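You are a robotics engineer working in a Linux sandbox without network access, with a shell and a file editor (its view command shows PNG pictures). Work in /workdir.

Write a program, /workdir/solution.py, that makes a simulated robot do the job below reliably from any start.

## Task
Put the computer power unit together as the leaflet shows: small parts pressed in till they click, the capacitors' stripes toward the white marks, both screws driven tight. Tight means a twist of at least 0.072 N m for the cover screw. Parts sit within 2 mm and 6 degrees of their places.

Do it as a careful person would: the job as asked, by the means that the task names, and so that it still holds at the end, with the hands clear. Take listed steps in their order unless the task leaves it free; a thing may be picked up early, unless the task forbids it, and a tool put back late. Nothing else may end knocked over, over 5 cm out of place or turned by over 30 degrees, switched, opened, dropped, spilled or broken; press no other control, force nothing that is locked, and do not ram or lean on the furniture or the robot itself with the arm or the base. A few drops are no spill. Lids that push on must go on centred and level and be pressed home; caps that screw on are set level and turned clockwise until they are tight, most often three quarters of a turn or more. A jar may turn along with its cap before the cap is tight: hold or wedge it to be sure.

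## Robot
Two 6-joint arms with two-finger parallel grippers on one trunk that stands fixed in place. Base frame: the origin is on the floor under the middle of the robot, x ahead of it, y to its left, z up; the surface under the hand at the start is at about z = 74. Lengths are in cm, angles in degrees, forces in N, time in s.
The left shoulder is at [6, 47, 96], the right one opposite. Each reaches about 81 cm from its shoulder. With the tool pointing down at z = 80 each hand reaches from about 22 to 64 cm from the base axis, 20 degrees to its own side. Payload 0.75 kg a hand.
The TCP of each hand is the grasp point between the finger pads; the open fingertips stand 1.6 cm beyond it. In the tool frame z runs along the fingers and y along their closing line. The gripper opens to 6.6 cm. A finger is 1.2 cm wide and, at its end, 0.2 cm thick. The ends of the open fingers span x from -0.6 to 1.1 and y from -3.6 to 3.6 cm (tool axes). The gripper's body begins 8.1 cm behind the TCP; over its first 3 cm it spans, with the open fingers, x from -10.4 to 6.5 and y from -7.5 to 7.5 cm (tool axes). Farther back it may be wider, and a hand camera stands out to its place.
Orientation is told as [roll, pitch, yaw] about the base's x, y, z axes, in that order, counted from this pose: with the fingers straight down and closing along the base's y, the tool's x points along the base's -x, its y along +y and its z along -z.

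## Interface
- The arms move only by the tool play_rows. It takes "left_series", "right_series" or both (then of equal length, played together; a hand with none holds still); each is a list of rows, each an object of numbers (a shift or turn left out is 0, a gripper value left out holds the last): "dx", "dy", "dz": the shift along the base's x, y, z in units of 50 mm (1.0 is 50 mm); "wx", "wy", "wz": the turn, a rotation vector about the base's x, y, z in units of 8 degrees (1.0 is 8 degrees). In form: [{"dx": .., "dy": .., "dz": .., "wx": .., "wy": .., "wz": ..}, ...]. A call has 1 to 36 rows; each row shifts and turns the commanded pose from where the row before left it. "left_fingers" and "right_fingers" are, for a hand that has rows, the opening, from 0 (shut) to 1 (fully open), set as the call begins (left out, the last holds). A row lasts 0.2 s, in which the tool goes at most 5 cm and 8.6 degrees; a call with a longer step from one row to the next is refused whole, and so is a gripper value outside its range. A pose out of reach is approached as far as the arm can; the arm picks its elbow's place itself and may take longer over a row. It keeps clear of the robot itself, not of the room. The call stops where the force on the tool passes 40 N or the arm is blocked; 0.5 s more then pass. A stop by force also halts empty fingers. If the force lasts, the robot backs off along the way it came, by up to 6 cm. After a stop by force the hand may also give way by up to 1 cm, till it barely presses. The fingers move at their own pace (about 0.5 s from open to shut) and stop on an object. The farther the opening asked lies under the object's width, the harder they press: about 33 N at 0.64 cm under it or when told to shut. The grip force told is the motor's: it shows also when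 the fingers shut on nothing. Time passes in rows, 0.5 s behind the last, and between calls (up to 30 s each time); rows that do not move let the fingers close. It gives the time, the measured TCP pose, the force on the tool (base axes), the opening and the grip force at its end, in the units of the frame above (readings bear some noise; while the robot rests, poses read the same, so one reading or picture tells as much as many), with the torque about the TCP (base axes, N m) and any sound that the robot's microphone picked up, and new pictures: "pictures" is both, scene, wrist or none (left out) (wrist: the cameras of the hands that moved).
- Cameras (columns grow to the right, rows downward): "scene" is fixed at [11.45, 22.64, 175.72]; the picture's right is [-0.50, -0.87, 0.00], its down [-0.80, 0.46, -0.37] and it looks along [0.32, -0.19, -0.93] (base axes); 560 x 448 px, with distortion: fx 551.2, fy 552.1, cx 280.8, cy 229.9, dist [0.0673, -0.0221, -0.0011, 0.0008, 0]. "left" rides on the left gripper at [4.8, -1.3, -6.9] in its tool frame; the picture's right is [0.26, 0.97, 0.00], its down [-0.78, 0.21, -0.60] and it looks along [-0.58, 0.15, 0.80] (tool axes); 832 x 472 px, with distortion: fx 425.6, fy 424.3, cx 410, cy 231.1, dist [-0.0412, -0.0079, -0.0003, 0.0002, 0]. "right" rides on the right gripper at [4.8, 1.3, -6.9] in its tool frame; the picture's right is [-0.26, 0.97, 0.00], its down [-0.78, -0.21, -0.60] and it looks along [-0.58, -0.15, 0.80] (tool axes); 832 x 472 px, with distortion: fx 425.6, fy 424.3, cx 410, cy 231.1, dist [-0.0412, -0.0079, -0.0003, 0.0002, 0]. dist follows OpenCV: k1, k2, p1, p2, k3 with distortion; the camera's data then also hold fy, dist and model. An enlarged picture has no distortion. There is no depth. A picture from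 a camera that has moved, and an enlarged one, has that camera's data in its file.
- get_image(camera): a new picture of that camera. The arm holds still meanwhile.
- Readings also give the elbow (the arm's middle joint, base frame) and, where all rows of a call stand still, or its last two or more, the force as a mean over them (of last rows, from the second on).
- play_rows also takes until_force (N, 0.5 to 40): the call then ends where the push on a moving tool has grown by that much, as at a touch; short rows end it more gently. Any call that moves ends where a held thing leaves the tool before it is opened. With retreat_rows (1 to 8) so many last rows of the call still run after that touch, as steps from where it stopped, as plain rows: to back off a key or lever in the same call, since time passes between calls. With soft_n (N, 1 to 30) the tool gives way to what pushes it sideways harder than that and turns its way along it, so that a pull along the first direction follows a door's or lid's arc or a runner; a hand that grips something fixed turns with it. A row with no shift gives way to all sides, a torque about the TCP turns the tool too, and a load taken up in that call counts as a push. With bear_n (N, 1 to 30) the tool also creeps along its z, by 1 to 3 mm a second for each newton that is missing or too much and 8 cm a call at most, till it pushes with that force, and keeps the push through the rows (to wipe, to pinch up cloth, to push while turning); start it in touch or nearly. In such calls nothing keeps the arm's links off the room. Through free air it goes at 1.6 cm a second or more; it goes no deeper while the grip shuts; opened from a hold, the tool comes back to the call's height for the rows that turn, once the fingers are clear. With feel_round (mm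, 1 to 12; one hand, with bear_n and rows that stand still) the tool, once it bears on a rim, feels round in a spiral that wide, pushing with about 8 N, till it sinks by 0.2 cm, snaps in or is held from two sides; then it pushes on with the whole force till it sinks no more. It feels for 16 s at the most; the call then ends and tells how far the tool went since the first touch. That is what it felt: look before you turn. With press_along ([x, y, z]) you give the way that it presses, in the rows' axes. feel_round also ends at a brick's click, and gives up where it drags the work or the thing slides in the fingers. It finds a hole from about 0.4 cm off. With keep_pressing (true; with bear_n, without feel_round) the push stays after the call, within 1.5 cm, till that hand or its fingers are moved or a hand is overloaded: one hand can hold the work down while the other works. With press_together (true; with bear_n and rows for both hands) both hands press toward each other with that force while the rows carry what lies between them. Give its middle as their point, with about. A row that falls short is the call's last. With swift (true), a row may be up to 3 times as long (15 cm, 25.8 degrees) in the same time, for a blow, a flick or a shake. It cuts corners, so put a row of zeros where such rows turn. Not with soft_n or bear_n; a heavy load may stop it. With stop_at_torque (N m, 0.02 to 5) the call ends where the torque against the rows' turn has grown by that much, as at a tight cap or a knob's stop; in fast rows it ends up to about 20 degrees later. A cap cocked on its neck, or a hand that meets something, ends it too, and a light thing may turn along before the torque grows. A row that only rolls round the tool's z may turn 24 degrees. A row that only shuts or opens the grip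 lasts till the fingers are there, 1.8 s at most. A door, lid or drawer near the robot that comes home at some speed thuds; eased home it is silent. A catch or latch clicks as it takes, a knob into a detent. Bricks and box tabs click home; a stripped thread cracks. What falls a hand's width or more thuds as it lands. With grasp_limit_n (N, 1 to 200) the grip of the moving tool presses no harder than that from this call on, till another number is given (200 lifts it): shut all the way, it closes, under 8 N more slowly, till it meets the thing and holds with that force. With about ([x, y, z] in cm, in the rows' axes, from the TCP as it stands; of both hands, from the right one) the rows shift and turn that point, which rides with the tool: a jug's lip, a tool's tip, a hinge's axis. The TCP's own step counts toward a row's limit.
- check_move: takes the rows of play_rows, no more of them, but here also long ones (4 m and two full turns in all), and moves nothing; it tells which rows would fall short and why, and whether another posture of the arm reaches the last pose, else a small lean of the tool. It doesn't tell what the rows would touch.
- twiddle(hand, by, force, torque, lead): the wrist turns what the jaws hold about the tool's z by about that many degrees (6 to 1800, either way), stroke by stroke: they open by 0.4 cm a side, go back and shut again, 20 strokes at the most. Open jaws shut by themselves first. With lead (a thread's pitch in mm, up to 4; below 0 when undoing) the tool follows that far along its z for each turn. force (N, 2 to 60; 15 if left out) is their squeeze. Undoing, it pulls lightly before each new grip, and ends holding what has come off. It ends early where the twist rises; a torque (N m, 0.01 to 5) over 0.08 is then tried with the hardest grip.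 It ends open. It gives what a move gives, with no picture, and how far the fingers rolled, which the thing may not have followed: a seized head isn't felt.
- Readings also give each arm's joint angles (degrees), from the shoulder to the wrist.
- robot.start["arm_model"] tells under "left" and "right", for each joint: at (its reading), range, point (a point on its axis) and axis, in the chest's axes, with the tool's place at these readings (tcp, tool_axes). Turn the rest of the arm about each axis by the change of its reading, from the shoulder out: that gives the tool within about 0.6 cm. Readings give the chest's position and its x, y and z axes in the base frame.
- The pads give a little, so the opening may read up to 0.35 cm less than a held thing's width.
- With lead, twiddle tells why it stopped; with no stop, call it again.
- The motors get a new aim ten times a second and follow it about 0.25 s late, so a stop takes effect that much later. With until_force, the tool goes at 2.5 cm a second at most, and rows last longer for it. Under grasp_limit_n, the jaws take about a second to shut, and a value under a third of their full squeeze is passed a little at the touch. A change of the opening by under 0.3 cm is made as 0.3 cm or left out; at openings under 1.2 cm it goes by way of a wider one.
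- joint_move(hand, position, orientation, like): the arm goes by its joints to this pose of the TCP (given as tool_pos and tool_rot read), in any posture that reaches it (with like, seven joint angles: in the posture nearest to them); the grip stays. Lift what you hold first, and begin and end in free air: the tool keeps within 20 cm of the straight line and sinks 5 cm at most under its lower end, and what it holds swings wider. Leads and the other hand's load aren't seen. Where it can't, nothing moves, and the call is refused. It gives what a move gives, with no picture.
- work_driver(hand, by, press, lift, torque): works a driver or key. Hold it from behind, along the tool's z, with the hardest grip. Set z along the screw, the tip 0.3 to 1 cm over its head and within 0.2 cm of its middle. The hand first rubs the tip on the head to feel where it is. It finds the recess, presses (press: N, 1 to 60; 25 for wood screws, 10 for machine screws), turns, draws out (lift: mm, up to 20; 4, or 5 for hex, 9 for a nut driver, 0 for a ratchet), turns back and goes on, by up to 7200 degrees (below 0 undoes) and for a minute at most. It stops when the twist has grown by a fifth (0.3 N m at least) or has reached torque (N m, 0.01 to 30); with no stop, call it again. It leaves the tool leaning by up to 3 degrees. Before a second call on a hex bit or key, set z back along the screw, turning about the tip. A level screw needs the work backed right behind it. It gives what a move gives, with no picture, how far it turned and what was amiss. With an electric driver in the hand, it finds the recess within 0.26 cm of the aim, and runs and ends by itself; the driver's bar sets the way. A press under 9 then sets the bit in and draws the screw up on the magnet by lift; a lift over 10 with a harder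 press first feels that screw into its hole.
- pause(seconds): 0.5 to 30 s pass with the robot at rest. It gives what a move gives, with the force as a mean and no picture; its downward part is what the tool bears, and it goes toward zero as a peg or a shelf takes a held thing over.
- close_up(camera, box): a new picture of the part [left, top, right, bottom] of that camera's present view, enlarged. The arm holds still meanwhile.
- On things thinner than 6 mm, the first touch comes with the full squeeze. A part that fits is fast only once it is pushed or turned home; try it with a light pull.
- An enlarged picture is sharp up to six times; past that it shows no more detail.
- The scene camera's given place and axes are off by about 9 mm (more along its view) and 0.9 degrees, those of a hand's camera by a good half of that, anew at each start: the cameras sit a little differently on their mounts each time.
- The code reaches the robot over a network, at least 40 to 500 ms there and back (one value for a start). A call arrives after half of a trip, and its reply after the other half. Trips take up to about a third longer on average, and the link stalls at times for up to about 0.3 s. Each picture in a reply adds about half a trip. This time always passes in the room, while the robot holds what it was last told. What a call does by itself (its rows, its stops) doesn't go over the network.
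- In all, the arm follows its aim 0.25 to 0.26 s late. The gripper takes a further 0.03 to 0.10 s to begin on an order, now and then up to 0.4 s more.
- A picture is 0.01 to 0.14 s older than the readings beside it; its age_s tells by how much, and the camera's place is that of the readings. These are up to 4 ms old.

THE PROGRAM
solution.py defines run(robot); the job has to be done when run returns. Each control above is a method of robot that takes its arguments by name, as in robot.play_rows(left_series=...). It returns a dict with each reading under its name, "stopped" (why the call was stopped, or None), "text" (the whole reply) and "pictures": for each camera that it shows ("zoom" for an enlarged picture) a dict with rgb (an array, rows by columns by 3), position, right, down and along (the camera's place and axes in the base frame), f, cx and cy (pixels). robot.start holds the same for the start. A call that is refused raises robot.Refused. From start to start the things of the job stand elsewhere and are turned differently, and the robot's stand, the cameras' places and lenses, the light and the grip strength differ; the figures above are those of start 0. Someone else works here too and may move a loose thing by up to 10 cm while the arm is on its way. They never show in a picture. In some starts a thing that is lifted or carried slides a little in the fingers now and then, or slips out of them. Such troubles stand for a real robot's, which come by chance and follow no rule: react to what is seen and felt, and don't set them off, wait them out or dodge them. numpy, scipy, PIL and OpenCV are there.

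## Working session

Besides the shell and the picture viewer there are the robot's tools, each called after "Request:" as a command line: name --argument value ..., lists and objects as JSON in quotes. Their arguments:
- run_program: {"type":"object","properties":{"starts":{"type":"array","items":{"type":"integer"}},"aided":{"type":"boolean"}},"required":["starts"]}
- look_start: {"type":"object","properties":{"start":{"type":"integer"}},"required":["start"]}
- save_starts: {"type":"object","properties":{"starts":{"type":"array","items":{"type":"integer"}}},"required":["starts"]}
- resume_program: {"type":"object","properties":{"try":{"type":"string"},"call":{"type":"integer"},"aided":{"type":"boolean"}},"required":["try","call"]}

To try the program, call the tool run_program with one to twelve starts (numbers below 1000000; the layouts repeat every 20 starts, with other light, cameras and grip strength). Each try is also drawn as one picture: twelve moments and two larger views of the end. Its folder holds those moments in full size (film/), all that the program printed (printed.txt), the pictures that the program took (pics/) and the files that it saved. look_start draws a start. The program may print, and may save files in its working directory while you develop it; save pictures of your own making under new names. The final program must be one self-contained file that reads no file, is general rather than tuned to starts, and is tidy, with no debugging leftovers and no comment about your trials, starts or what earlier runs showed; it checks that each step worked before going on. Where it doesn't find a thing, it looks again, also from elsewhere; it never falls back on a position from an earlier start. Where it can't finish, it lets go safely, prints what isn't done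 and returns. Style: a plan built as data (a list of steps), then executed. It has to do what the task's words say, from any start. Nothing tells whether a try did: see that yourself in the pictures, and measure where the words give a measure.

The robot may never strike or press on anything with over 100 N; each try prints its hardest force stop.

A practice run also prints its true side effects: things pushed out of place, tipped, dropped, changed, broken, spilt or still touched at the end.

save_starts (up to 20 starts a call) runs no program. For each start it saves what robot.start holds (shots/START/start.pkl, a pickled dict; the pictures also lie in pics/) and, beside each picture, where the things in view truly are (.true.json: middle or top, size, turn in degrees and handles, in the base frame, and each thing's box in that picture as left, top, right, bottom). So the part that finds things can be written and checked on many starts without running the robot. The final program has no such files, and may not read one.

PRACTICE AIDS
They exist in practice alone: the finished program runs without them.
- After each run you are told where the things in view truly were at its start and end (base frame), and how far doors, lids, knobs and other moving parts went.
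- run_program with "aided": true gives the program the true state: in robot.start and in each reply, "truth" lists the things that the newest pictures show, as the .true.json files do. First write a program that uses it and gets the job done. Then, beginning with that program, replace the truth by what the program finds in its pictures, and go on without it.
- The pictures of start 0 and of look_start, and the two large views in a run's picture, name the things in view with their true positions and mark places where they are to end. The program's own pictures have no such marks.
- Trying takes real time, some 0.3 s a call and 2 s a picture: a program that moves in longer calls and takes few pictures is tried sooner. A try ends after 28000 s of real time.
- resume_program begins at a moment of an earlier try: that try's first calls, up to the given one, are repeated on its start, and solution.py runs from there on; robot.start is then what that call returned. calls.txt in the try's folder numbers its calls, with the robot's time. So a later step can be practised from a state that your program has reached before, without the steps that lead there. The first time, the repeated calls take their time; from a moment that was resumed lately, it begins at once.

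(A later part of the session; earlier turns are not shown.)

```bash
cd /workdir && cat src/f_terrain.py src/g_scene.py
```

```text
# ---------------------------------------------------------------- keeping clear

MARGINS = np.array([0.1, 0.2, 0.4, 0.8, 1.5, 2.5, 4.5])


def lattice(xs, ys, zs, spacing):
    """Points on the faces of a box."""
    axes = [np.linspace(a, b, int(math.ceil((b - a) / spacing)) + 1) for a, b in (xs, ys, zs)]
    points = corners(*axes)
    return points[((points == points.min(0)) | (points == points.max(0))).any(1)]


def finger_outline():
    """Points on the finger of the +y side, with the grade of margin that each needs."""
    points = []
    for z in (1.6, 1.25, 0.9, 0.45, 0.0, -0.6, -1.2, -2.0, -2.8, -3.6):
        part = (1.6 - z) / 5.2
        for x in np.linspace(-0.2 - 1.8 * part, 0.8 + 1.2 * part, 3 + int(3 * part)):
            points += [(x, y, z, 0 if z > -0.1 else 1) for y in (0.5 * part, 0.16 + 2.25 * part)]
    knuckle = lattice((-2.8, 2.8), (0.55, 3.2), (-7.0, -4.5), 1.4)
    return np.vstack([points, np.c_[knuckle, np.full(len(knuckle), 2)]])


FINGER = finger_outline()
PALM = np.vstack([np.c_[points, np.full(len(points), grade)] for points, grade in (
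    (lattice((-3.1, 3.1), (-7.5, 7.5), (-9.6, -7.2), 1.6), 3),
    (lattice((3.1, 6.5), (-2.6, 2.6), (-9.6, -6.9), 1.8), 3),
    (lattice((-2.1, 2.1), (-2.1, 2.1), (-2.3, 0), 1.5) @ turn(-25 * Y) + (-8.25, 0, -10.4), 3),
    (lattice((-3.0, 3.0), (-3.0, 3.0), (-22.0, -10.0), 3.0), 4))])


def hand_outline(opening):
    finger = FINGER + (0, opening / 2, 0, 0)
    return np.vstack([finger, finger * (1, -1, 1, 1), PALM])


def surface_points(mesh, count):
    """Points strewn evenly over a mesh, the face of each, and the area that each stands for."""
    a, b, c = (mesh.points[mesh.faces[:, k]] for k in range(3))
    areas = np.cumsum(np.linalg.norm(np.cross(b - a, c - a), axis=1) / 2)
    face = np.searchsorted(areas, (np.arange(count) + 0.5) / count * areas[-1])
    u, v = np.sqrt(np.arange(count) * 0.7549 % 1)[:, None], (np.arange(count) * 0.5698 % 1)[:, None]
    return a[face] * (1 - u) + b[face] * u * (1 - v) + c[face] * u * v, face, areas[-1] / count


class Terrain:
    """How high things stand over each spot. What clears it may also rise straight up."""

    CELL, CORNER, SHAPE = 0.1, np.array([-40.0, -60.0]), (800, 1200)

    def __init__(self, things):
        heights = np.full(self.SHAPE, -1.2, np.float32)
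        tops = np.vstack([carry(place, mesh.points)[mesh.faces[mesh.normals @ place[2, :3] > -0.01]]
                          for mesh, place in things])
        outlines = np.rint((tops[..., 1::-1] - self.CORNER[::-1]) / self.CELL * 16).astype(np.int32)
        levels = tops[..., 2].max(1)
        for k in np.argsort(levels):
            cv2.fillConvexPoly(heights, outlines[k], float(levels[k]), shift=4)
        self.heights, self.grown = heights, np.empty((len(MARGINS), *self.SHAPE), np.float32)
        reached = 0
        for grade, margin in enumerate(MARGINS):
            for reached in range(reached + 1, round(margin / self.CELL) + 1):
                shape = cv2.MORPH_CROSS if reached % 2 else cv2.MORPH_RECT
                heights = cv2.dilate(heights, cv2.getStructuringElement(shape, (3, 3)))
            self.grown[grade] = heights + 0.8 * margin

    def cells(self, points):
        cells = np.clip((points[..., :2] - self.CORNER) / self.CELL + 0.5, 0, np.subtract(self.SHAPE, 1)).astype(int)
        return cells[..., 0], cells[..., 1]

    def room(self, points, grades):
        """How far each point lies over the terrain grown by the margin of its grade."""
        return points[..., 2] - self.grown[(np.clip(grades, 0, len(MARGINS) - 1), *self.cells(points))]

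    def clearance(self, tools, outline, extra=0):
        """The least room of an outline, for each of a stack of poses."""
        points = outline[:, :3] @ np.swapaxes(tools[:, :3, :3], 1, 2) + tools[:, None, :3, 3]
        return self.room(points, outline[:, 3].astype(int) + extra).min(1)

    def forearm_clearance(self, arm, joints):
        swing, upper = np.radians(arm.kinematics.sense * joints[:, 0]), np.radians(joints[:, 1] + UPPER_ARM_BEND)
        lower = np.radians(joints[:, 1] + joints[:, 2])
        along = np.linspace(0.3, 1.0, 6) * FOREARM
        out = UPPER_ARM * np.sin(upper)[:, None] + np.sin(lower)[:, None] * along
        up = UPPER_ARM * np.cos(upper)[:, None] + np.cos(lower)[:, None] * along
        points = np.stack([out * np.cos(swing)[:, None], out * np.sin(swing)[:, None], up - 2.0], -1)
        return self.room(carry(arm.ends()[0], points + arm.kinematics.shoulder), 6).min(1)

    def in_sight(self, eyes, target):
        """Whether the target can be seen from each of these places."""
        rays = eyes - target
        steps = np.arange(1.0, 20.0, 0.2)[:, None, None] * rays / np.linalg.norm(rays, axis=1, keepdims=True) + target
        return (steps[..., 2] > self.heights[self.cells(steps)]).all(0)


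def strain(joints):
    """How awkward postures are; infinite where the arm cannot hold them or steer well."""
    with np.errstate(invalid='ignore'):
        slack = np.minimum(joints - JOINT_LOW, JOINT_HIGH - joints).min(-1)
        stretch = joints[..., 2] - UPPER_ARM_BEND
        usable = (slack > 3) & (stretch > 14) & (joints[..., 4] > 12)
        cost = (np.maximum(35 - stretch, 0) / 20)**2 + (np.maximum(30 - joints[..., 4], 0) / 18)**2
        cost += (np.maximum(15 - slack, 0) / 12)**2 + (joints[..., 3] / 150)**2
    return np.where(usable, cost, np.inf)


def eased(count):
    return (1 - np.cos(np.linspace(0, np.pi, count + 1)[1:])) / 2


def straight(arm, start, end, pace=1.0):
    """Joint angles along the straight line between two poses, a row apart."""
    step = gap(start, end)
    count = int(1.6 * max(norm(step[:3]) / pace, norm(step[3:]) / (3 * pace))) + 1
    return arm.joints_for(np.array([nudged(start, step * part) for part in eased(count)]))


def arch(start, end, rise):
    """Joint angles from one posture to another, with the shoulder raised on the way."""
    count = int(1.6 * max(np.abs((end - start) * (2.2, 2.2, 1.5, 1, 1, 0.7)).max() / 9, rise / 3)) + 2
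    parts = eased(count)
    path = start + parts[:, None] * (end - start)
    lift = rise * 2 * np.sqrt(parts * (1 - parts))
    path[:, 1] -= lift
    path[:, 4] = np.clip(path[:, 4] + lift * np.cos(np.radians(path[:, 3])), 5, JOINT_HIGH[4] - 3)
    return path


def way_to(arm, goal, terrain, outline):
    """Joint angles that lead to a pose: straight up, over everything, and straight down."""
    def stairs(tool, margin):
        lifts = np.array([0.0, 1.5, 3.0, 5.0, 7.0, 9.0, 12.0, 15.0, 18.0, 22.0])
        tools = np.array([shifted(tool, lift * Z) for lift in lifts])
        joints = arm.joints_for(tools)
        fine = (joints[:, 2] > UPPER_ARM_BEND + 12) & (joints > JOINT_LOW).all(1) & (joints < JOINT_HIGH).all(1)
        fine = (fine | (lifts == 0)) & np.isfinite(joints).all(1) & (terrain.clearance(tools, outline, margin) > 0)
        return list(zip(lifts[fine], tools[fine], joints[fine]))[:3]

    start = arm.tool()
    for near, far in ((2, 3), (2, 2), (1, 2), (1, 1), (0, 1), (0, 0)):
        choices = [(up[0] + down[0] + 0.7 * rise, up, down, rise)
                   for up in stairs(start, near) for down in stairs(goal, near) for rise in (0, 4, 8, 13, 19, 27)]
        for _, up, down, rise in sorted(choices, key=lambda choice: choice[0]):
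            path = arch(up[2], down[2], rise)
            dense = np.linspace(np.vstack([up[2], path[:-1]]), path, 3, endpoint=False).reshape(-1, 6)
            tools = np.array([arm.tool(joints) for joints in dense])
            away = np.minimum(*[np.linalg.norm(tools[:, :3, 3] - end[1][:3, 3], axis=1) for end in (up, down)]) > 4
            if (terrain.clearance(tools, outline, near).min() > -0.1 and terrain.forearm_clearance(arm, dense).min() > 0
                    and (terrain.clearance(tools, outline, far)[away] > 0).all()):
                return [*(straight(arm, start, up[1]) if up[0] else ()), *path,
                        *(straight(arm, down[1], goal) if down[0] else ())]
    return None
# ---------------------------------------------------------------- what is where

MESHES = {name: Mesh(solids) for name, solids in dict(
    bench=bench_solids(), case=case_solids(), board=board_solids(), fuse=fuse_solids(), choke=choke_solids(),
    card=card_solids(), capacitor=capacitor_solids(), fan=fan_solids(), cover=cover_solids(), screw=screw_solids(),
    driver=driver_solids(), finger=finger_solids(), finger2=mirrored(finger_solids()), knuckle=knuckle_solids(),
    knuckle2=mirrored(knuckle_solids())).items()}
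LEAFLET = Mesh([solid for k in range(26) for solid in box((17 + 0.5 * k, 40), (-34, 34), (-1.2, k), 'white')])
TRUNK = Mesh(box((-5, 17.2), (-62, 62), (70, 83.5), 'black'))
UNSEEN = Mesh(box((-15, 15), (-38, 42), (0, 9.3), 'black'))
ELBOW_ROOM = Mesh(post(0, 0, 8.0, (-8, 8), 'black'))
BENCH_HEIGHT = 75.2
TALL_PARTS = {'board', 'fan', 'cover'}

# Where the kit's holders keep their parts, and how closely.
HELD_READY = {
    'case': (pose((1, 0, 0)), (0.06, 0.06, 0.01, 0.05, 0.05, 0.5)),
    'board': (pose((6, 17.1, 1.36)), (0.1, 0.1, 0.03, 0.3, 0.3, 1)),
    'fuse': (pose((-11.5, 17, 1.1)), (0.03, 0.05, 0.03, 1, 0.1, 1)),
    'card': (pose((-11.5, 26.5, 0.3)), (0.08, 0.05, 0.03, 1, 3, 2)),
    'driver': (pose((*DRIVER_STAND, 0)), (0.3, 0.3, 0.1, 3, 3, 0.1)),
}
LEAST_DOUBT = spread_of(0.01, 0.01, 0.01, 0.1, 0.1, 0.1)


def kind_of(name):
    return name.split()[0]


def finger_bodies(frame, opening, blind):
    return [Body(MESHES[name + suffix], frame, pose(sign * opening / 2 * Y), blind or name == 'knuckle')
            for name in ('finger', 'knuckle') for suffix, sign in (('', 1), ('2', -1))]


def locate_bench(views):
    """The pose of the work board in the base frame: the oblong that covers the most brown."""
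    xs, ys = np.arange(-10, 110, 0.5), np.arange(-70, 80, 0.5)
    ground = np.stack(np.broadcast_arrays(xs[:, None], ys, BENCH_HEIGHT), -1)
    votes = np.zeros(ground.shape[:2], np.float32)
    for view in views:
        lit, hues = view.tones[..., 0] > 3.45, view.tones[..., 1:]
        hues = hues - np.median(hues[lit & (hues[..., 0] < np.median(hues[lit][:, 0]))], 0)
        brown = np.square((hues - (0.42, 0.04)) / (0.13, 0.05)).sum(-1) < 2.4
        pixels = view.project({'base': np.eye(4)}, ground)
        votes += look_up(np.float32(brown - 0.5 * (lit & (hues[..., 0] < 0.2))), pixels) * view.holds(pixels)
    around = corners(*[np.arange(-45, 45.1, 0.5)] * 2, [0]).reshape(181, 181, 3)
    best = []
    for yaw in range(-12, 13, 2):
        outside = (np.abs(around @ turn(yaw * Z)[:, :2]) - (15, 38)).max(-1)
        shape = np.float32(2.0 * (outside < 0) - (outside < 4))
        _, score, _, (column, row) = cv2.minMaxLoc(cv2.filter2D(votes, -1, shape, borderType=cv2.BORDER_CONSTANT))
        best.append((score, xs[row], ys[column], yaw))
    _, x, y, yaw = max(best)
    return pose((x, y, BENCH_HEIGHT), turn(yaw * Z))


class Scene:
    """Beliefs about the parts, kept true by the pictures of the hand cameras."""

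    def __init__(self, robot):
        self.robot = robot
        self.arms = {side: Arm(robot, side) for side in SIDES}
        self.beliefs = {name: Belief(name, 'world', place, spread_of(*doubt)) for name, (place, doubt) in HELD_READY.items()}
        self.last_seen, self.hold = {}, None

    def pose_of(self, name):
        if name in self.beliefs:
            return self.pose_of(self.beliefs[name].parent) @ self.beliefs[name].mean
        return self.arms[name].tool() if name in self.arms else np.eye(4)

    def poses(self):
        return {name: self.pose_of(name) for name in ['world', *self.arms, *self.beliefs]}

    def bodies(self, without=()):
        return [Body(MESHES['bench'], 'world')] + [
            Body(MESHES[kind_of(name)], name) for name in self.beliefs if name not in without]

    def put(self, name, parent, place, doubt):
        """Believe that a part lies at this place in the world and from now on rides on parent."""
        self.beliefs[name] = Belief(name, parent, inverse(self.pose_of(parent)) @ place, spread_of(*doubt))

    def forget(self, name):
        self.last_seen[name] = self.pose_of(name)
        del self.beliefs[name]

    def lose_track(self, name):
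        """Forget a part that lay loose on the bench, so that it is searched for."""
        if kind_of(name) in LOOSE and self.beliefs[name].parent == 'world' and (
                name not in HELD_READY or norm(gap(self.pose_of(name), HELD_READY[name][0])[:3]) > 1):
            self.forget(name)

    def loosen(self, name, spread):
        """Allow that a part has shifted since it was last seen."""
        self.beliefs[name] = self.beliefs[name]._replace(spread=self.beliefs[name].spread + spread)

    def terrain(self, arm, without=(), added=()):
        held = [name for name, belief in self.beliefs.items() if belief.parent in self.arms]
        things = [(body.mesh, self.pose_of(body.frame)) for body in self.bodies([*held, *without])]
        things += [(LEAFLET, np.eye(4)), (TRUNK, arm.ends()[0])] + [(UNSEEN, np.eye(4))] * bool(TALL_PARTS - set(self.beliefs))
        other = self.arms.get(self.beliefs['driver'].parent, arm)
        if other is not arm and 'driver' not in without:
            things += [(ELBOW_ROOM, pose(point)) for point in other.spine()]
        return Terrain([*things, *added])

    def view(self, arm, around=None):
        """A new picture from a hand's camera, enlarged to take in some points if they are given."""
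        if around is None:
            picture = self.robot.get_image(camera=arm.side)['pictures'][arm.side]
        else:
            picture = self.robot.close_up(camera=arm.side, box=self.zoom_box(arm, around))['pictures']['zoom']
        arm.crept(arm.locate, camera_pose(picture) @ inverse(arm.told_mount))
        fingers = [body for hand in self.arms.values() for body in finger_bodies(hand.side, hand.gape(), True)]
        return View(picture, arm.side, arm.mount, fingers)

    def zoom_box(self, arm, points):
        wide = self.robot.start['pictures'][arm.side]
        size = np.array(wide['rgb'].shape[1::-1])
        local = carry(inverse(arm.tool() @ arm.mount), points)
        pixels = wide['f'] * local[:, :2] / np.maximum(local[:, 2:], 2.0) + (wide['cx'], wide['cy'])
        low, high = np.clip(pixels.min(0), 0, size), np.clip(pixels.max(0), 0, size)
        half = size / 2 * np.clip(((high - low) / size).max(), 0.25, 1.0)
        middle = np.clip((low + high) / 2, half, size - half)
        return [int(value) for value in (*(middle - half), *(middle + half))]

    def fit(self, arm, views):
        return Fit(views, self.bodies(), self.poses(), [arm.belief(), *self.beliefs.values()])

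    def adopt(self, arm, fit):
        arm.learn(fit.belief(arm.side))
        for name, old in self.beliefs.items():
            new = fit.belief(name, old.parent)
            self.beliefs[name] = new._replace(spread=new.spread + LEAST_DOUBT * (np.diag(new.spread) < 0.98 * np.diag(old.spread)))

    def look(self, arm, around=None, wide=True, focus=None):
        """Bring the beliefs in line with new pictures: a wide one, and one enlarged around some points."""
        views = [self.view(arm)] if wide else []
        if around is not None:
            views.append(self.view(arm, around))
        fit, doubt = self.fit(arm, views), arm.belief().spread
        if np.trace(doubt[:3, :3]) > 0.3**2:
            fit.search(arm.side, doubt, (8, 4))
        fit.refine(10, 6, 4)
        if not self.registered(fit):
            fit = self.fit(arm, views).search(arm.side, 9 * doubt, (8, 4)).refine(10, 6, 4)
        if focus and fit.support(focus)[0] < 0.55:
            axes = both(fit.poses[self.beliefs[focus].parent])
            slack = 16 * axes @ self.beliefs[focus].spread @ axes.T
            again = Fit(views, fit.bodies, fit.poses, fit.beliefs).search(focus, slack, (12, 6)).refine(8, 5, 4)
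            fit = max(fit, again, key=lambda candidate: candidate.support(focus)[0])
        if self.registered(fit):
            self.adopt(arm, fit)
        return fit

    @staticmethod
    def registered(fit):
        share, count = fit.support('world', *fit.riders('case'))
        return share > 0.5 or count < 40

    def outline_of(self, name, margin=0.0, place=None):
        """The corners of a box around a part."""
        points = MESHES[kind_of(name)].points
        return carry(self.pose_of(name) if place is None else place, corners(*zip(points.min(0) - margin, points.max(0) + margin)))

    def calibrate_camera(self, arm):
        """Find where a camera sits on its hand from how the fingers show; returns a view with open fingers."""
        views = []
        for opening in (1.2, 2.6, 4.4, FULL_OPENING):
            arm.set_opening(opening)
            picture = self.robot.get_image(camera=arm.side)['pictures'][arm.side]
            views.append(View(picture, 'camera', np.eye(4), finger_bodies('hand', arm.opening, False)))
        belief = Belief('camera', 'hand', arm.mount, spread_of(0.5, 0.5, 0.5, 0.5, 0.5, 0.5))
        fit = Fit(views, [], {'hand': np.eye(4), 'camera': arm.mount}, [belief])
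        fit.search('camera', belief.spread, (12, 6)).refine(20, 10, 6, 4)
        if fit.support()[0] < 0.6:
            raise Trouble(f'the {arm.side} camera does not show its fingers clearly')
        arm.mount = fit.poses['camera']
        return picture

    def register(self, arm, picture):
        """Find the work board in an arm's first picture, and with it the arm's place in the world."""
        own = View(picture, 'base', arm.reading @ arm.mount)
        fixed = self.robot.get_image(camera='scene')['pictures']['scene']
        fixed = View(fixed, 'base', camera_pose(fixed))
        stands = [other.ends()[0] for other in self.arms.values() if other.errors.any()]
        stands += [inverse(locate_bench(views)) for views in ([own], [own, fixed], [fixed])]
        view, tries = View(picture, arm.side, arm.mount, finger_bodies(arm.side, arm.opening, True)), []
        for arm.stand in stands:
            fit = self.fit(arm, [view]).search(arm.side, arm.belief().spread, (16, 8, 4)).refine(12, 8, 5, 4)
            tries.append((fit.support()[0] * (fit.support()[1] > 150), arm.stand, fit))
            if tries[-1][0] > 0.7:
                break
        support, arm.stand, fit = max(tries, key=lambda entry: entry[0])
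        if support < 0.58:
            raise Trouble(f'the {arm.side} camera does not show the work board')
        self.adopt(arm, fit)
        return fit
```

```bash
cd /workdir && cat src/i_grasp.py src/j_moving.py
```

```text
# ---------------------------------------------------------------- choosing grasps

# The fingers close on point along one of the axes, or turned from it by one of the skews about the way up.
# Their tips go one of the depths past it, with the pads off centre by one of the slides, and they lean
# about the closing line by up to lean. They need a span between them, and end up a width apart.
Grip = namedtuple('Grip', 'point axes width depths lean slides up skews', defaults=((0.0,), Z, (0,)))
Grasp = namedtuple('Grasp', 'tool point axis width span cost')
Move = namedtuple('Move', 'arm grasp target final')

BESIDE_STRIPE = [turn(angle * Z) @ Y for angle in (0, -15, 15, -30, 30, -45, 45)]
GRIPS = {
    'board': [Grip((-0.09, -0.64, 2.9), [X], 2.92, (0.7,), 45)],
    'fuse': [Grip((0, 0, 0), [turn(angle * Y) @ X for angle in (0, -10, 10, -20, 20)], 0.62, (0.45, 0.2), 30)],
    'choke': [Grip((0, 0, 1.95), [X], 2.66, (0.5, 0.25, 0.1), 45), Grip((0, 0, 2.75), [Y], 1.1, (1.05, 0.75, 0.5), 30)],
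    'card': [Grip((0, 0, 3.7), [X], 0.52, (0.7, 0.14), 45)],
    'capacitor': [Grip((0, 0, 3.0), BESIDE_STRIPE, 2.14, (0.6, 0.35), 45)],
    'fan': [Grip((0, 0, 7.5), [Y], 2.52, (0.5, 0.25), 45)],
    'cover': [Grip((0, 0, 8.7), [X], 4.25, (0.65, 0.45), 37.5)],
    'screw': [Grip((0, 0, 1.33), [X], 0.9, (0.3, 0.2), 0, (0.0, -0.3, 0.3))],
}
PAD_MIDDLE, FINGER_END, LEAST_PLAY = 0.3, 1.6, 0.35
FINGERTIP = np.array([PAD_MIDDLE, 0, FINGER_END])
STEEPEST_LEAN, RESTAGING, CRAMPED = 60, 2.5, 5.0
COVER_SEAT = (0, 0, 0.73)


def is_upright(place):
    return place[2, 2] > 0.9


def grips_on(kind, place, rough):
    """The grips on a part. One that lies can also be taken across and along, or roughly across."""
    grips, mesh, up = GRIPS[kind], MESHES[kind], place[2, :3]
    if is_upright(place):
        return grips
    across, along = unit(np.cross(up, Z)), unit(Z - up * up[2])
    top = grips[0]._replace(axes=[across], width=np.ptp(mesh.points @ across), lean=STEEPEST_LEAN, up=up)
    if not rough:
        return [*grips, top, top._replace(point=mesh.middle, axes=[along], width=np.ptp(mesh.points @ along))]
    points = [top.point] + [(0, 0, 2.0), (0, 0, 0.9)] * (kind == 'capacitor')
    rolled = [turn(angle * along) @ across for angle in range(-21, 22, 7)]
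    return [top._replace(point=point, axes=rolled, depths=(0.35, 0.2, 0.05), skews=range(-40, 41, 8)) for point in points]


def grasps_of(kind, place, rough=False):
    """Poses of the tool in a part's own axes."""
    grasps = []
    for grip in grips_on(kind, place, rough):
        leans = np.arange(-grip.lean, grip.lean + 1, 7.5)
        for axis, lean, sign, skew in itertools.product(grip.axes, leans, (1, -1), grip.skews):
            side, along = sign * axis, turn(lean * axis) @ unit(axis * (axis @ grip.up) - grip.up)
            rotation = turn(skew * grip.up) @ np.c_[np.cross(side, along), side, along]
            span = grip.width + MESHES[kind].radius * abs(skew) / 72
            for (rank, depth), slide in itertools.product(enumerate(grip.depths), grip.slides):
                tool = pose(grip.point - rotation @ (FINGERTIP + (slide, 0, -depth)), rotation)
                cost = 0.3 * rank + abs(slide) + (skew / 20)**2
                grasps.append(Grasp(tool, np.array(grip.point), side, grip.width, span, cost))
    return grasps


def grasp_costs(arm, terrain, places, grasps, lift):
    """How awkward each grasp is for a part at each of these places; infinite where it cannot be."""
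    tools = places[:, None] @ np.array([grasp.tool for grasp in grasps])
    leans = np.degrees(np.arccos(np.clip(-tools[..., 2, 2], -1, 1)))
    cost = (leans / 45)**4 + (leans / 60)**2 + (tools[..., 2, 1] / 0.4)**2
    cost[(leans > STEEPEST_LEAN + 5) | (np.abs(tools[..., 2, 1]) > 0.4)] = np.inf
    for tool in arm.failed_poses:
        cost[(np.abs(tools - tool)[..., :3].max((-1, -2)) < 0.1) & (np.abs(tools - tool)[..., 3].max(-1) < 1.5)] += 3
    spans = np.array([grasp.span for grasp in grasps]) + np.zeros(cost.shape)
    for span in np.unique(spans):
        rows, columns = np.nonzero(np.isfinite(cost) & (spans == span))
        for first in range(0, len(rows), 2000):
            mine = rows[first:first + 2000], columns[first:first + 2000]
            cost[mine] += stance_costs(arm, terrain, tools[mine], min(span + 2 * LEAST_PLAY, FULL_OPENING), lift)
    return cost


def stance_costs(arm, terrain, tools, opening, lift):
    """How awkward and how cramped each of a stack of tool poses is, to be held and to be lifted from."""
    joints = arm.joints_for(tools)
    cost = 0.5 * (strain(joints) + strain(arm.joints_for(tools + lift * np.outer(np.r_[Z, 0], (0, 0, 0, 1)))))
    outline = hand_outline(opening)
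    fine = np.flatnonzero(np.isfinite(cost))
    cost[fine[terrain.forearm_clearance(arm, joints[fine]) < 0]] = np.inf
    cramped = np.flatnonzero(np.isfinite(cost))
    for extra, penalty in ((2, 0.3), (1, 1.0), (0, 4.0), (-1, np.inf)):
        raised = outline - np.outer(outline[:, 3] == 0, (0, 0, 0.8 * (MARGINS[max(extra, 0)] - MARGINS[0]), 0))
        cramped = cramped[terrain.clearance(tools[cramped], raised, extra) < 0]
        cost[cramped] += penalty
    return cost


def staging_places(kind, terrain, place):
    """Poses in which a part can be set down on free stretches of the bench: as it rests now, or stood up."""
    rests = [lying(kind, place[:3, :3])] * (not is_upright(place)) + [rest for rest in LOOSE[kind][1] if is_upright(rest)]
    free = cv2.distanceTransform(np.uint8(np.abs(terrain.heights) < 0.05), cv2.DIST_L2, 3) * terrain.CELL
    free, places = np.minimum(cv2.blur(free, (5, 5)), 4.5), []
    points = surface_points(MESHES[kind], 60)[0]
    while True:
        _, room, _, (column, row) = cv2.minMaxLoc(free)
        if room < 1.8:
            return np.array(places).reshape(-1, 4, 4)
        cv2.circle(free, (column, row), 55, 0, -1)
        spot = (*(terrain.CORNER + terrain.CELL * np.array([row, column])), 0)
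        for place in [pose(spot, turn(yaw * Z)) @ rest for rest in rests for yaw in range(0, 360, 20)]:
            if terrain.grown[(2, *terrain.cells(carry(place, points)))].max() < 0.8 * MARGINS[2] + 0.05:
                places.append(place)


def costs_for_both(scene, places, grasps, lift=3.0, **changes):
    """The costs of grasps for the left arm and, in further columns, for the right one."""
    return np.hstack([grasp_costs(arm, scene.terrain(arm, **changes), places, grasps, lift) for arm in scene.arms.values()])


def roomy_opening(grasp):
    """How far the fingers open for a grasp where nothing is in their way."""
    return min(1.3 * grasp.span + 1.3, FULL_OPENING)


def cheapest_move(scene, here, grasps, targets, ways, finals):
    """The cheapest of some ways, by target and grasp, that keeps the arm off the robot's body; None if there is none."""
    for _ in range(150):
        row, column = np.unravel_index(np.argmin(ways), ways.shape)
        arm, grasp = list(scene.arms.values())[column // len(grasps)], grasps[column % len(grasps)]
        if np.isinf(ways[row, column]):
            break
        if abs(arm.opening - roomy_opening(grasp)) > 0.3:
            arm.set_opening(roomy_opening(grasp))
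        if not arm.may_reach(arm.joints_for(here @ grasp.tool)):
            ways[:, column] = np.inf
        elif not arm.may_reach(arm.joints_for(targets[row] @ grasp.tool)):
            ways[row, column] = np.inf
        else:
            return Move(arm, grasp, targets[row], row < finals)
    return None


def plan_move(scene, name, goals, lift):
    """The first move on the cheapest way of a part to one of its goals, set down in between where need be."""
    def onward(place):
        return 0 if is_upright(place) or kind in ('screw', 'card') else np.inf

    kind, here = kind_of(name), scene.pose_of(name)
    grasps = grasps_of(kind, here)
    taking = np.tile([grasp.cost for grasp in grasps], len(SIDES))
    start = costs_for_both(scene, here[None], grasps)[0] + taking
    ends = costs_for_both(scene, goals, grasps, lift, without=[name], added=[(MESHES[kind], goals[0])])
    targets, ways = goals, start + ends + onward(here)
    if start.min() > CRAMPED and not is_upright(here):
        return None
    if ways.min() > start.min() + ends.min() + RESTAGING:
        places = staging_places(kind, scene.terrain(scene.arms['left'], [name]), here)
        stops = costs_for_both(scene, places, grasps, without=[name])
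        stops += 0.01 * np.linalg.norm(places[:, :3, 3] - here[:3, 3], axis=1)[:, None]
        again = stops + taking + RESTAGING
        rest = direct = (again + ends.min(0)).min(1) + [onward(place) for place in places]
        for _ in range(2):
            rest = np.minimum(direct, (again + (stops + rest[:, None]).min(0, initial=np.inf)).min(1))
        targets, ways = np.vstack([goals, places]), np.vstack([ways, start + stops + rest[:, None]])
    return cheapest_move(scene, here, grasps, targets, ways, len(goals))


def plan_fetch(scene, name):
    """The easiest way just to take a part up, if there is one."""
    here = scene.pose_of(name)
    grasps = grasps_of(kind_of(name), here) + grasps_of(kind_of(name), here, True)
    ways = costs_for_both(scene, here[None], grasps) + np.tile([grasp.cost for grasp in grasps], len(SIDES))
    return cheapest_move(scene, here, grasps, [here], ways, 0)


def handiness(scene, name, places):
    """For each place, the cost of the easiest square grasp on a part there once the unit is shut."""
    shut = [(MESHES['cover'], scene.pose_of('case') @ pose(COVER_SEAT))]
    gone = [name, 'board', 'fan', 'cover']
    return np.array([costs_for_both(scene, place[None], grasps_of(kind_of(name), place), without=gone, added=shut).min()
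                     for place in places])
# ---------------------------------------------------------------- moving

PARKED = pose((28, 48, 110), tool_rotation(0))


def for_side(tool, side):
    """A pose of the left hand in the base frame, mirrored where it is for the right one."""
    mirror = np.diag([1, SIDES[side], 1, 1])
    return mirror @ tool @ mirror


def swing_high(arm, tool):
    """Go to a pose in the base frame that lies high over the table, before anything is known."""
    raised = arm.kinematics.backward(shifted(arm.reading, max(0.0, 106 - arm.reading[2, 3]) * Z))
    raised = raised if np.isfinite(raised).all() else arm.joints - (0, 10, 0, 0, 0, 0)
    if not arm.follow([*arch(arm.joints, raised, 0), *arch(raised, arm.kinematics.backward(for_side(tool, arm.side)), 3)]):
        raise Trouble(f'the {arm.side} arm cannot move freely')


def carry_to(scene, arm, goal, opening=None):
    """Take a hand, and what it holds, to a pose by a way that is clear."""
    outline, hold = hand_outline(arm.opening), scene.hold
    if opening is not None:
        outline = np.vstack([outline, hand_outline(opening)[:2 * len(FINGER)]])
    if hold and hold.arm is arm:
        mesh = MESHES[kind_of(hold.name)]
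        points = carry(hold.in_hand(), surface_points(mesh, int(45 * mesh.radius))[0])
        outline = np.vstack([outline, np.c_[points, np.ones(len(points))]])
    path = way_to(arm, goal, scene.terrain(arm), outline)
    if path is None:
        raise Trouble(f'the {arm.side} hand finds no clear way')
    fingers = {} if opening is None else {arm.side + '_fingers': min(opening / FULL_OPENING, 1.0)}
    stretching = np.flatnonzero(np.diff([joints[2] < 50 for joints in path], prepend=arm.joints[2] < 50))
    for leg in np.split(path, stretching[:1]):
        if len(leg) and not arm.follow(list(leg), **fingers):
            raise Trouble(f'the {arm.side} hand was stopped on its way')


def park(scene, arm):
    if norm(gap(arm.reading, for_side(PARKED, arm.side))[:3]) > 8:
        carry_to(scene, arm, arm.ends()[0] @ for_side(PARKED, arm.side))


def travel(scene, arm, goal, opening=None):
    """Take a hand to a pose once the other hand has left the bench."""
    for other in scene.arms.values():
        if other is not arm:
            park(scene, other)
    carry_to(scene, arm, goal, opening)


def tip_error(arm, goal, point):
    """The step that is left to the goal, for a point given in the tool's axes."""
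    return gap(arm.tool() @ pose(point), goal @ pose(point))


def glide(arm, goal, pace=0.5):
    """Move the hand straight to a pose nearby; tells whether nothing stopped it."""
    return arm.follow(straight(arm, arm.tool(), goal, pace))


def inch(arm, step, point, shoulder, rows=1, **options):
    """Make a small step with the wrist, which is finest, and with the shoulder if told; the other joints stay stuck."""
    used, weights = [1, 3, 4, 5][not shoulder:], np.array([1, 1, 1 if shoulder else 0.1, 0.02, 0.02, 0.05])
    effect, change = lever(arm.tool()[:3, :3] @ point) @ arm.jacobian(), np.zeros(6)
    change[used] = np.linalg.lstsq(effect[:, used] * weights[:, None], step * weights, rcond=None)[0]
    return arm.follow([arm.joints + change * (k + 1) / rows for k in range(rows)], fine=True, **options)


def lower(arm, goal, point, rows=4):
    """Let a point of the hand down to a goal that it may touch something on the way to."""
    return inch(arm, tip_error(arm, goal, point), point, True, rows, touching=True)


def trim(arm, goal, point, tolerance, height=0.25):
    """Bring a point of the hand to its goal, within a tolerance sideways and another in height."""
    for _ in range(10):
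        error = tip_error(arm, goal, point)
        if norm(error[:2]) > 0.6 or abs(error[2]) > 1.5 or norm(error[3:]) > 2.0:
            glide(arm, goal)
        elif norm(error[:2]) > tolerance or abs(error[2]) > height:
            inch(arm, 0.85 * error, point, abs(error[2]) > height, 1 + int(abs(error[2]) / 0.3))
        else:
            break


def bearing(arm, point, force, joints=None):
    """The lead of the joints that makes a point of the hand push down with a force."""
    effect = lever(arm.tool(joints)[:3, :3] @ point) @ arm.jacobian(joints)
    return -np.degrees(effect[2]) * force / 100 / STIFFNESS


def touch_down(arm, goal, point):
    """Let a point of the hand down in short steps, till it is as low as a goal or bears on something.

    A step that stalls is followed by a plain push, since more steps would drag the point sideways.
    """
    left, force = -tip_error(arm, goal, point)[2], 0.0
    while left > 0.05 and force <= 5.0:
        if force:
            arm.follow([arm.joints], True, bearing(arm, point, force)[None], fine=True)
        else:
            inch(arm, np.r_[-np.clip(left, 0.15, 0.25) * Z, 0, 0, 0], point, True, touching=True)
        before, left = left, -tip_error(arm, goal, point)[2]
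        force = 0.0 if before - left > 0.09 else force + 2.5


def press(arm, point, most):
    """Push down with a point of the hand, harder and harder, till a snap is heard.

    The robot stops a push at 40 N, so the hardest ones are short.
    """
    resting = arm.joints + arm.lead - arm.push
    for force in (5, 10, 15, 20, 25, 30, 42, 54):
        if force > most or arm.clicked:
            break
        pushing = resting + bearing(arm, point, force)
        arm.play([pushing] * 3 if force <= 30 else [resting] * 3 + [pushing] * 2 + [resting])
    arm.play([resting] * 2)
    arm.push = np.zeros(6)


# ---------------------------------------------------------------- looking round

OVERVIEWS = [pose((25, 20, 113), tool_rotation(-15, -10)), pose((30, 16, 112), tool_rotation(-5, -5))]
SURVEY_SPOTS = {'left': [(7, 30), (-8, 28), (10, 8), (-9, 6)], 'right': [(-9, -6), (10, -8), (9, -30), (-7, -22)]}
PARTS = ['board', 'cover', 'fan', 'capacitor 1', 'capacitor 2', 'choke', 'card', 'fuse', 'screw 1', 'screw 2']
VIEW_ROTATIONS = np.array([tool_rotation(yaw, lean, roll) for yaw in range(-180, 180, 20)
                           for lean in (-36, -24, -12, 0, 12, 24, 36) for roll in (-15, 0, 15)])
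NUDGED = spread_of(0.06, 0.06, 0.03, 0.7, 0.7, 1.5)


def poses_with(point, target):
    """Tool poses of many rotations that bring a point of the hand to a target."""
    tools = np.tile(np.eye(4), (len(VIEW_ROTATIONS), 1, 1))
    tools[:, :3, :3], tools[:, :3, 3] = VIEW_ROTATIONS, target - VIEW_ROTATIONS @ point
    return tools


def viewpoints(scene, arm, target, distance, slants):
    """For each slant, the handiest poses from which a hand's camera sees a point from about that way."""
    terrain, ray = scene.terrain(arm), unit(FINGERTIP - arm.mount[:3, 3])
    tools = poses_with(arm.mount[:3, 3] + distance * ray, target)
    joints = arm.joints_for(tools)
    cost = strain(joints) + 0.004 * np.abs(joints - arm.joints).sum(1)
    fine = np.flatnonzero(np.isfinite(cost))
    fine = fine[(terrain.clearance(tools[fine], hand_outline(FULL_OPENING), 3) > 0)
                & (terrain.forearm_clearance(arm, joints[fine]) > 0)]
    tools = tools[fine]
    cost = cost[fine] + 12 * ~scene.terrain(arm, ['driver']).in_sight((tools @ arm.mount)[:, :3, 3], target)
    choices = []
    for slant in slants:
        total = cost + (np.degrees(np.arccos(np.clip(-tools[:, :3, :3] @ ray @ unit(slant), -1, 1))) / 18)**2
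        choices += [(total[k], arm, tools[k]) for k in np.argsort(total)[:4]]
    return choices


def go_and_see(scene, arms, target, distance, slants=(Z,)):
    """Bring the handiest of these hands to where it sees a point; returns that arm, or None."""
    choices = [choice for arm in arms for choice in viewpoints(scene, arm, np.asarray(target, float), distance, slants)]
    for _, arm, tool in sorted(choices, key=lambda choice: choice[0]):
        if arm.may_reach(arm.joints_for(tool)):
            travel(scene, arm, tool, FULL_OPENING)
            return arm
    return None


def take_stock(scene, arm, fit):
    """Forget the loose parts that a wide view shows to be gone, and look in it for those that are missing."""
    if not scene.registered(fit):
        return
    for name in PARTS:
        share, count = fit.support(name)
        if count > 25 and share < 0.3 and scene.beliefs[name].parent == 'world':
            scene.forget(name)
    given_up = set()
    for name in PARTS:
        if name not in scene.beliefs and kind_of(name) not in given_up and not spot_part(scene, arm, fit.views[0], name):
            given_up.add(kind_of(name))


def look_down(scene, arms, spot, distance=27, slant=Z):
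    arm = go_and_see(scene, arms, spot, distance, [slant])
    if arm:
        take_stock(scene, arm, scene.look(arm))
    return arm


def get_bearings(scene):
    """Calibrate each hand's camera high over the bench, find the bench with it, and look the bench over."""
    swing_high(scene.arms['right'], PARKED)
    for arm in scene.arms.values():
        for tool in OVERVIEWS:
            swing_high(arm, tool)
            try:
                fit = scene.register(arm, scene.calibrate_camera(arm))
                break
            except Trouble:
                if tool is OVERVIEWS[-1]:
                    raise
        take_stock(scene, arm, fit)
        for spot in SURVEY_SPOTS[arm.side]:
            look_down(scene, [arm], (*spot, 0))
        park(scene, arm)


def top_of(scene, name):
    """The middle of a part's top, where it is or was last seen."""
    place, mesh = scene.pose_of(name) if name in scene.beliefs else scene.last_seen[name], MESHES[kind_of(name)]
    return np.r_[carry(place, mesh.middle)[:2], carry(place, mesh.points)[:, 2].max() - 0.3]


def find(scene, name):
    """Make sure from above that a part is where it was; if it or a tall part has gone, search the bench."""
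    def lost():
        return sorted({name, *TALL_PARTS} - set(scene.beliefs))

    near = top_of(scene, name) if name in scene.beliefs or name in scene.last_seen else np.zeros(3)
    near[2] = near[2] * (name in scene.beliefs)
    arm = look_down(scene, scene.arms.values(), near)
    if arm and name in scene.beliefs and norm(top_of(scene, name) - near) < 1 and not is_big(kind_of(name)):
        with contextlib.suppress(Trouble):
            see_resting(scene, arm, name, False)
    spots = sorted(corners((-10, 1, 12), range(-32, 33, 13), [0]), key=lambda spot: norm(spot - near))
    for slant, spot in itertools.product((Z, Z + 0.5 * Y), spots):
        if not lost():
            return
        look_down(scene, scene.arms.values(), spot, 25, slant)
    if lost():
        raise Trouble(f'the {lost()[0]} is not to be found')


def see_resting(scene, arm, name, wide=True):
    """Look at a part that lies free, and make sure that it is still there."""
    scene.loosen(name, NUDGED)
    fit = scene.look(arm, scene.outline_of(name, 2.0), wide, name)
    if fit.support(name)[0] < 0.5:
        scene.lose_track(name)
        raise Trouble(f'the {name} is not where it was')
    return fit


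def examine(scene, name):
    """Look at the marked face of a fan or capacitor, to tell which way round it is."""
    face = scene.pose_of(name)[:3, 1 if name == 'fan' else 2]
    slants = [Z] if abs(face[2]) > 0.7 else [Z + face, Z - face]
    for distance in (15, 19, 23):
        arm = go_and_see(scene, scene.arms.values(), top_of(scene, name), distance + MESHES[kind_of(name)].radius, slants)
        views = see_resting(scene, arm, name).views if arm else None
        place = facing_shown(scene, views[-1], name) if arm else None
        if place is not None:
            scene.put(name, scene.beliefs[name].parent, place, (0.08, 0.08, 0.08, 2, 2, 2))
            scene.adopt(arm, scene.fit(arm, views).refine(5, 4))
            return
    raise Trouble(f'no picture shows which way round the {name} is')
```

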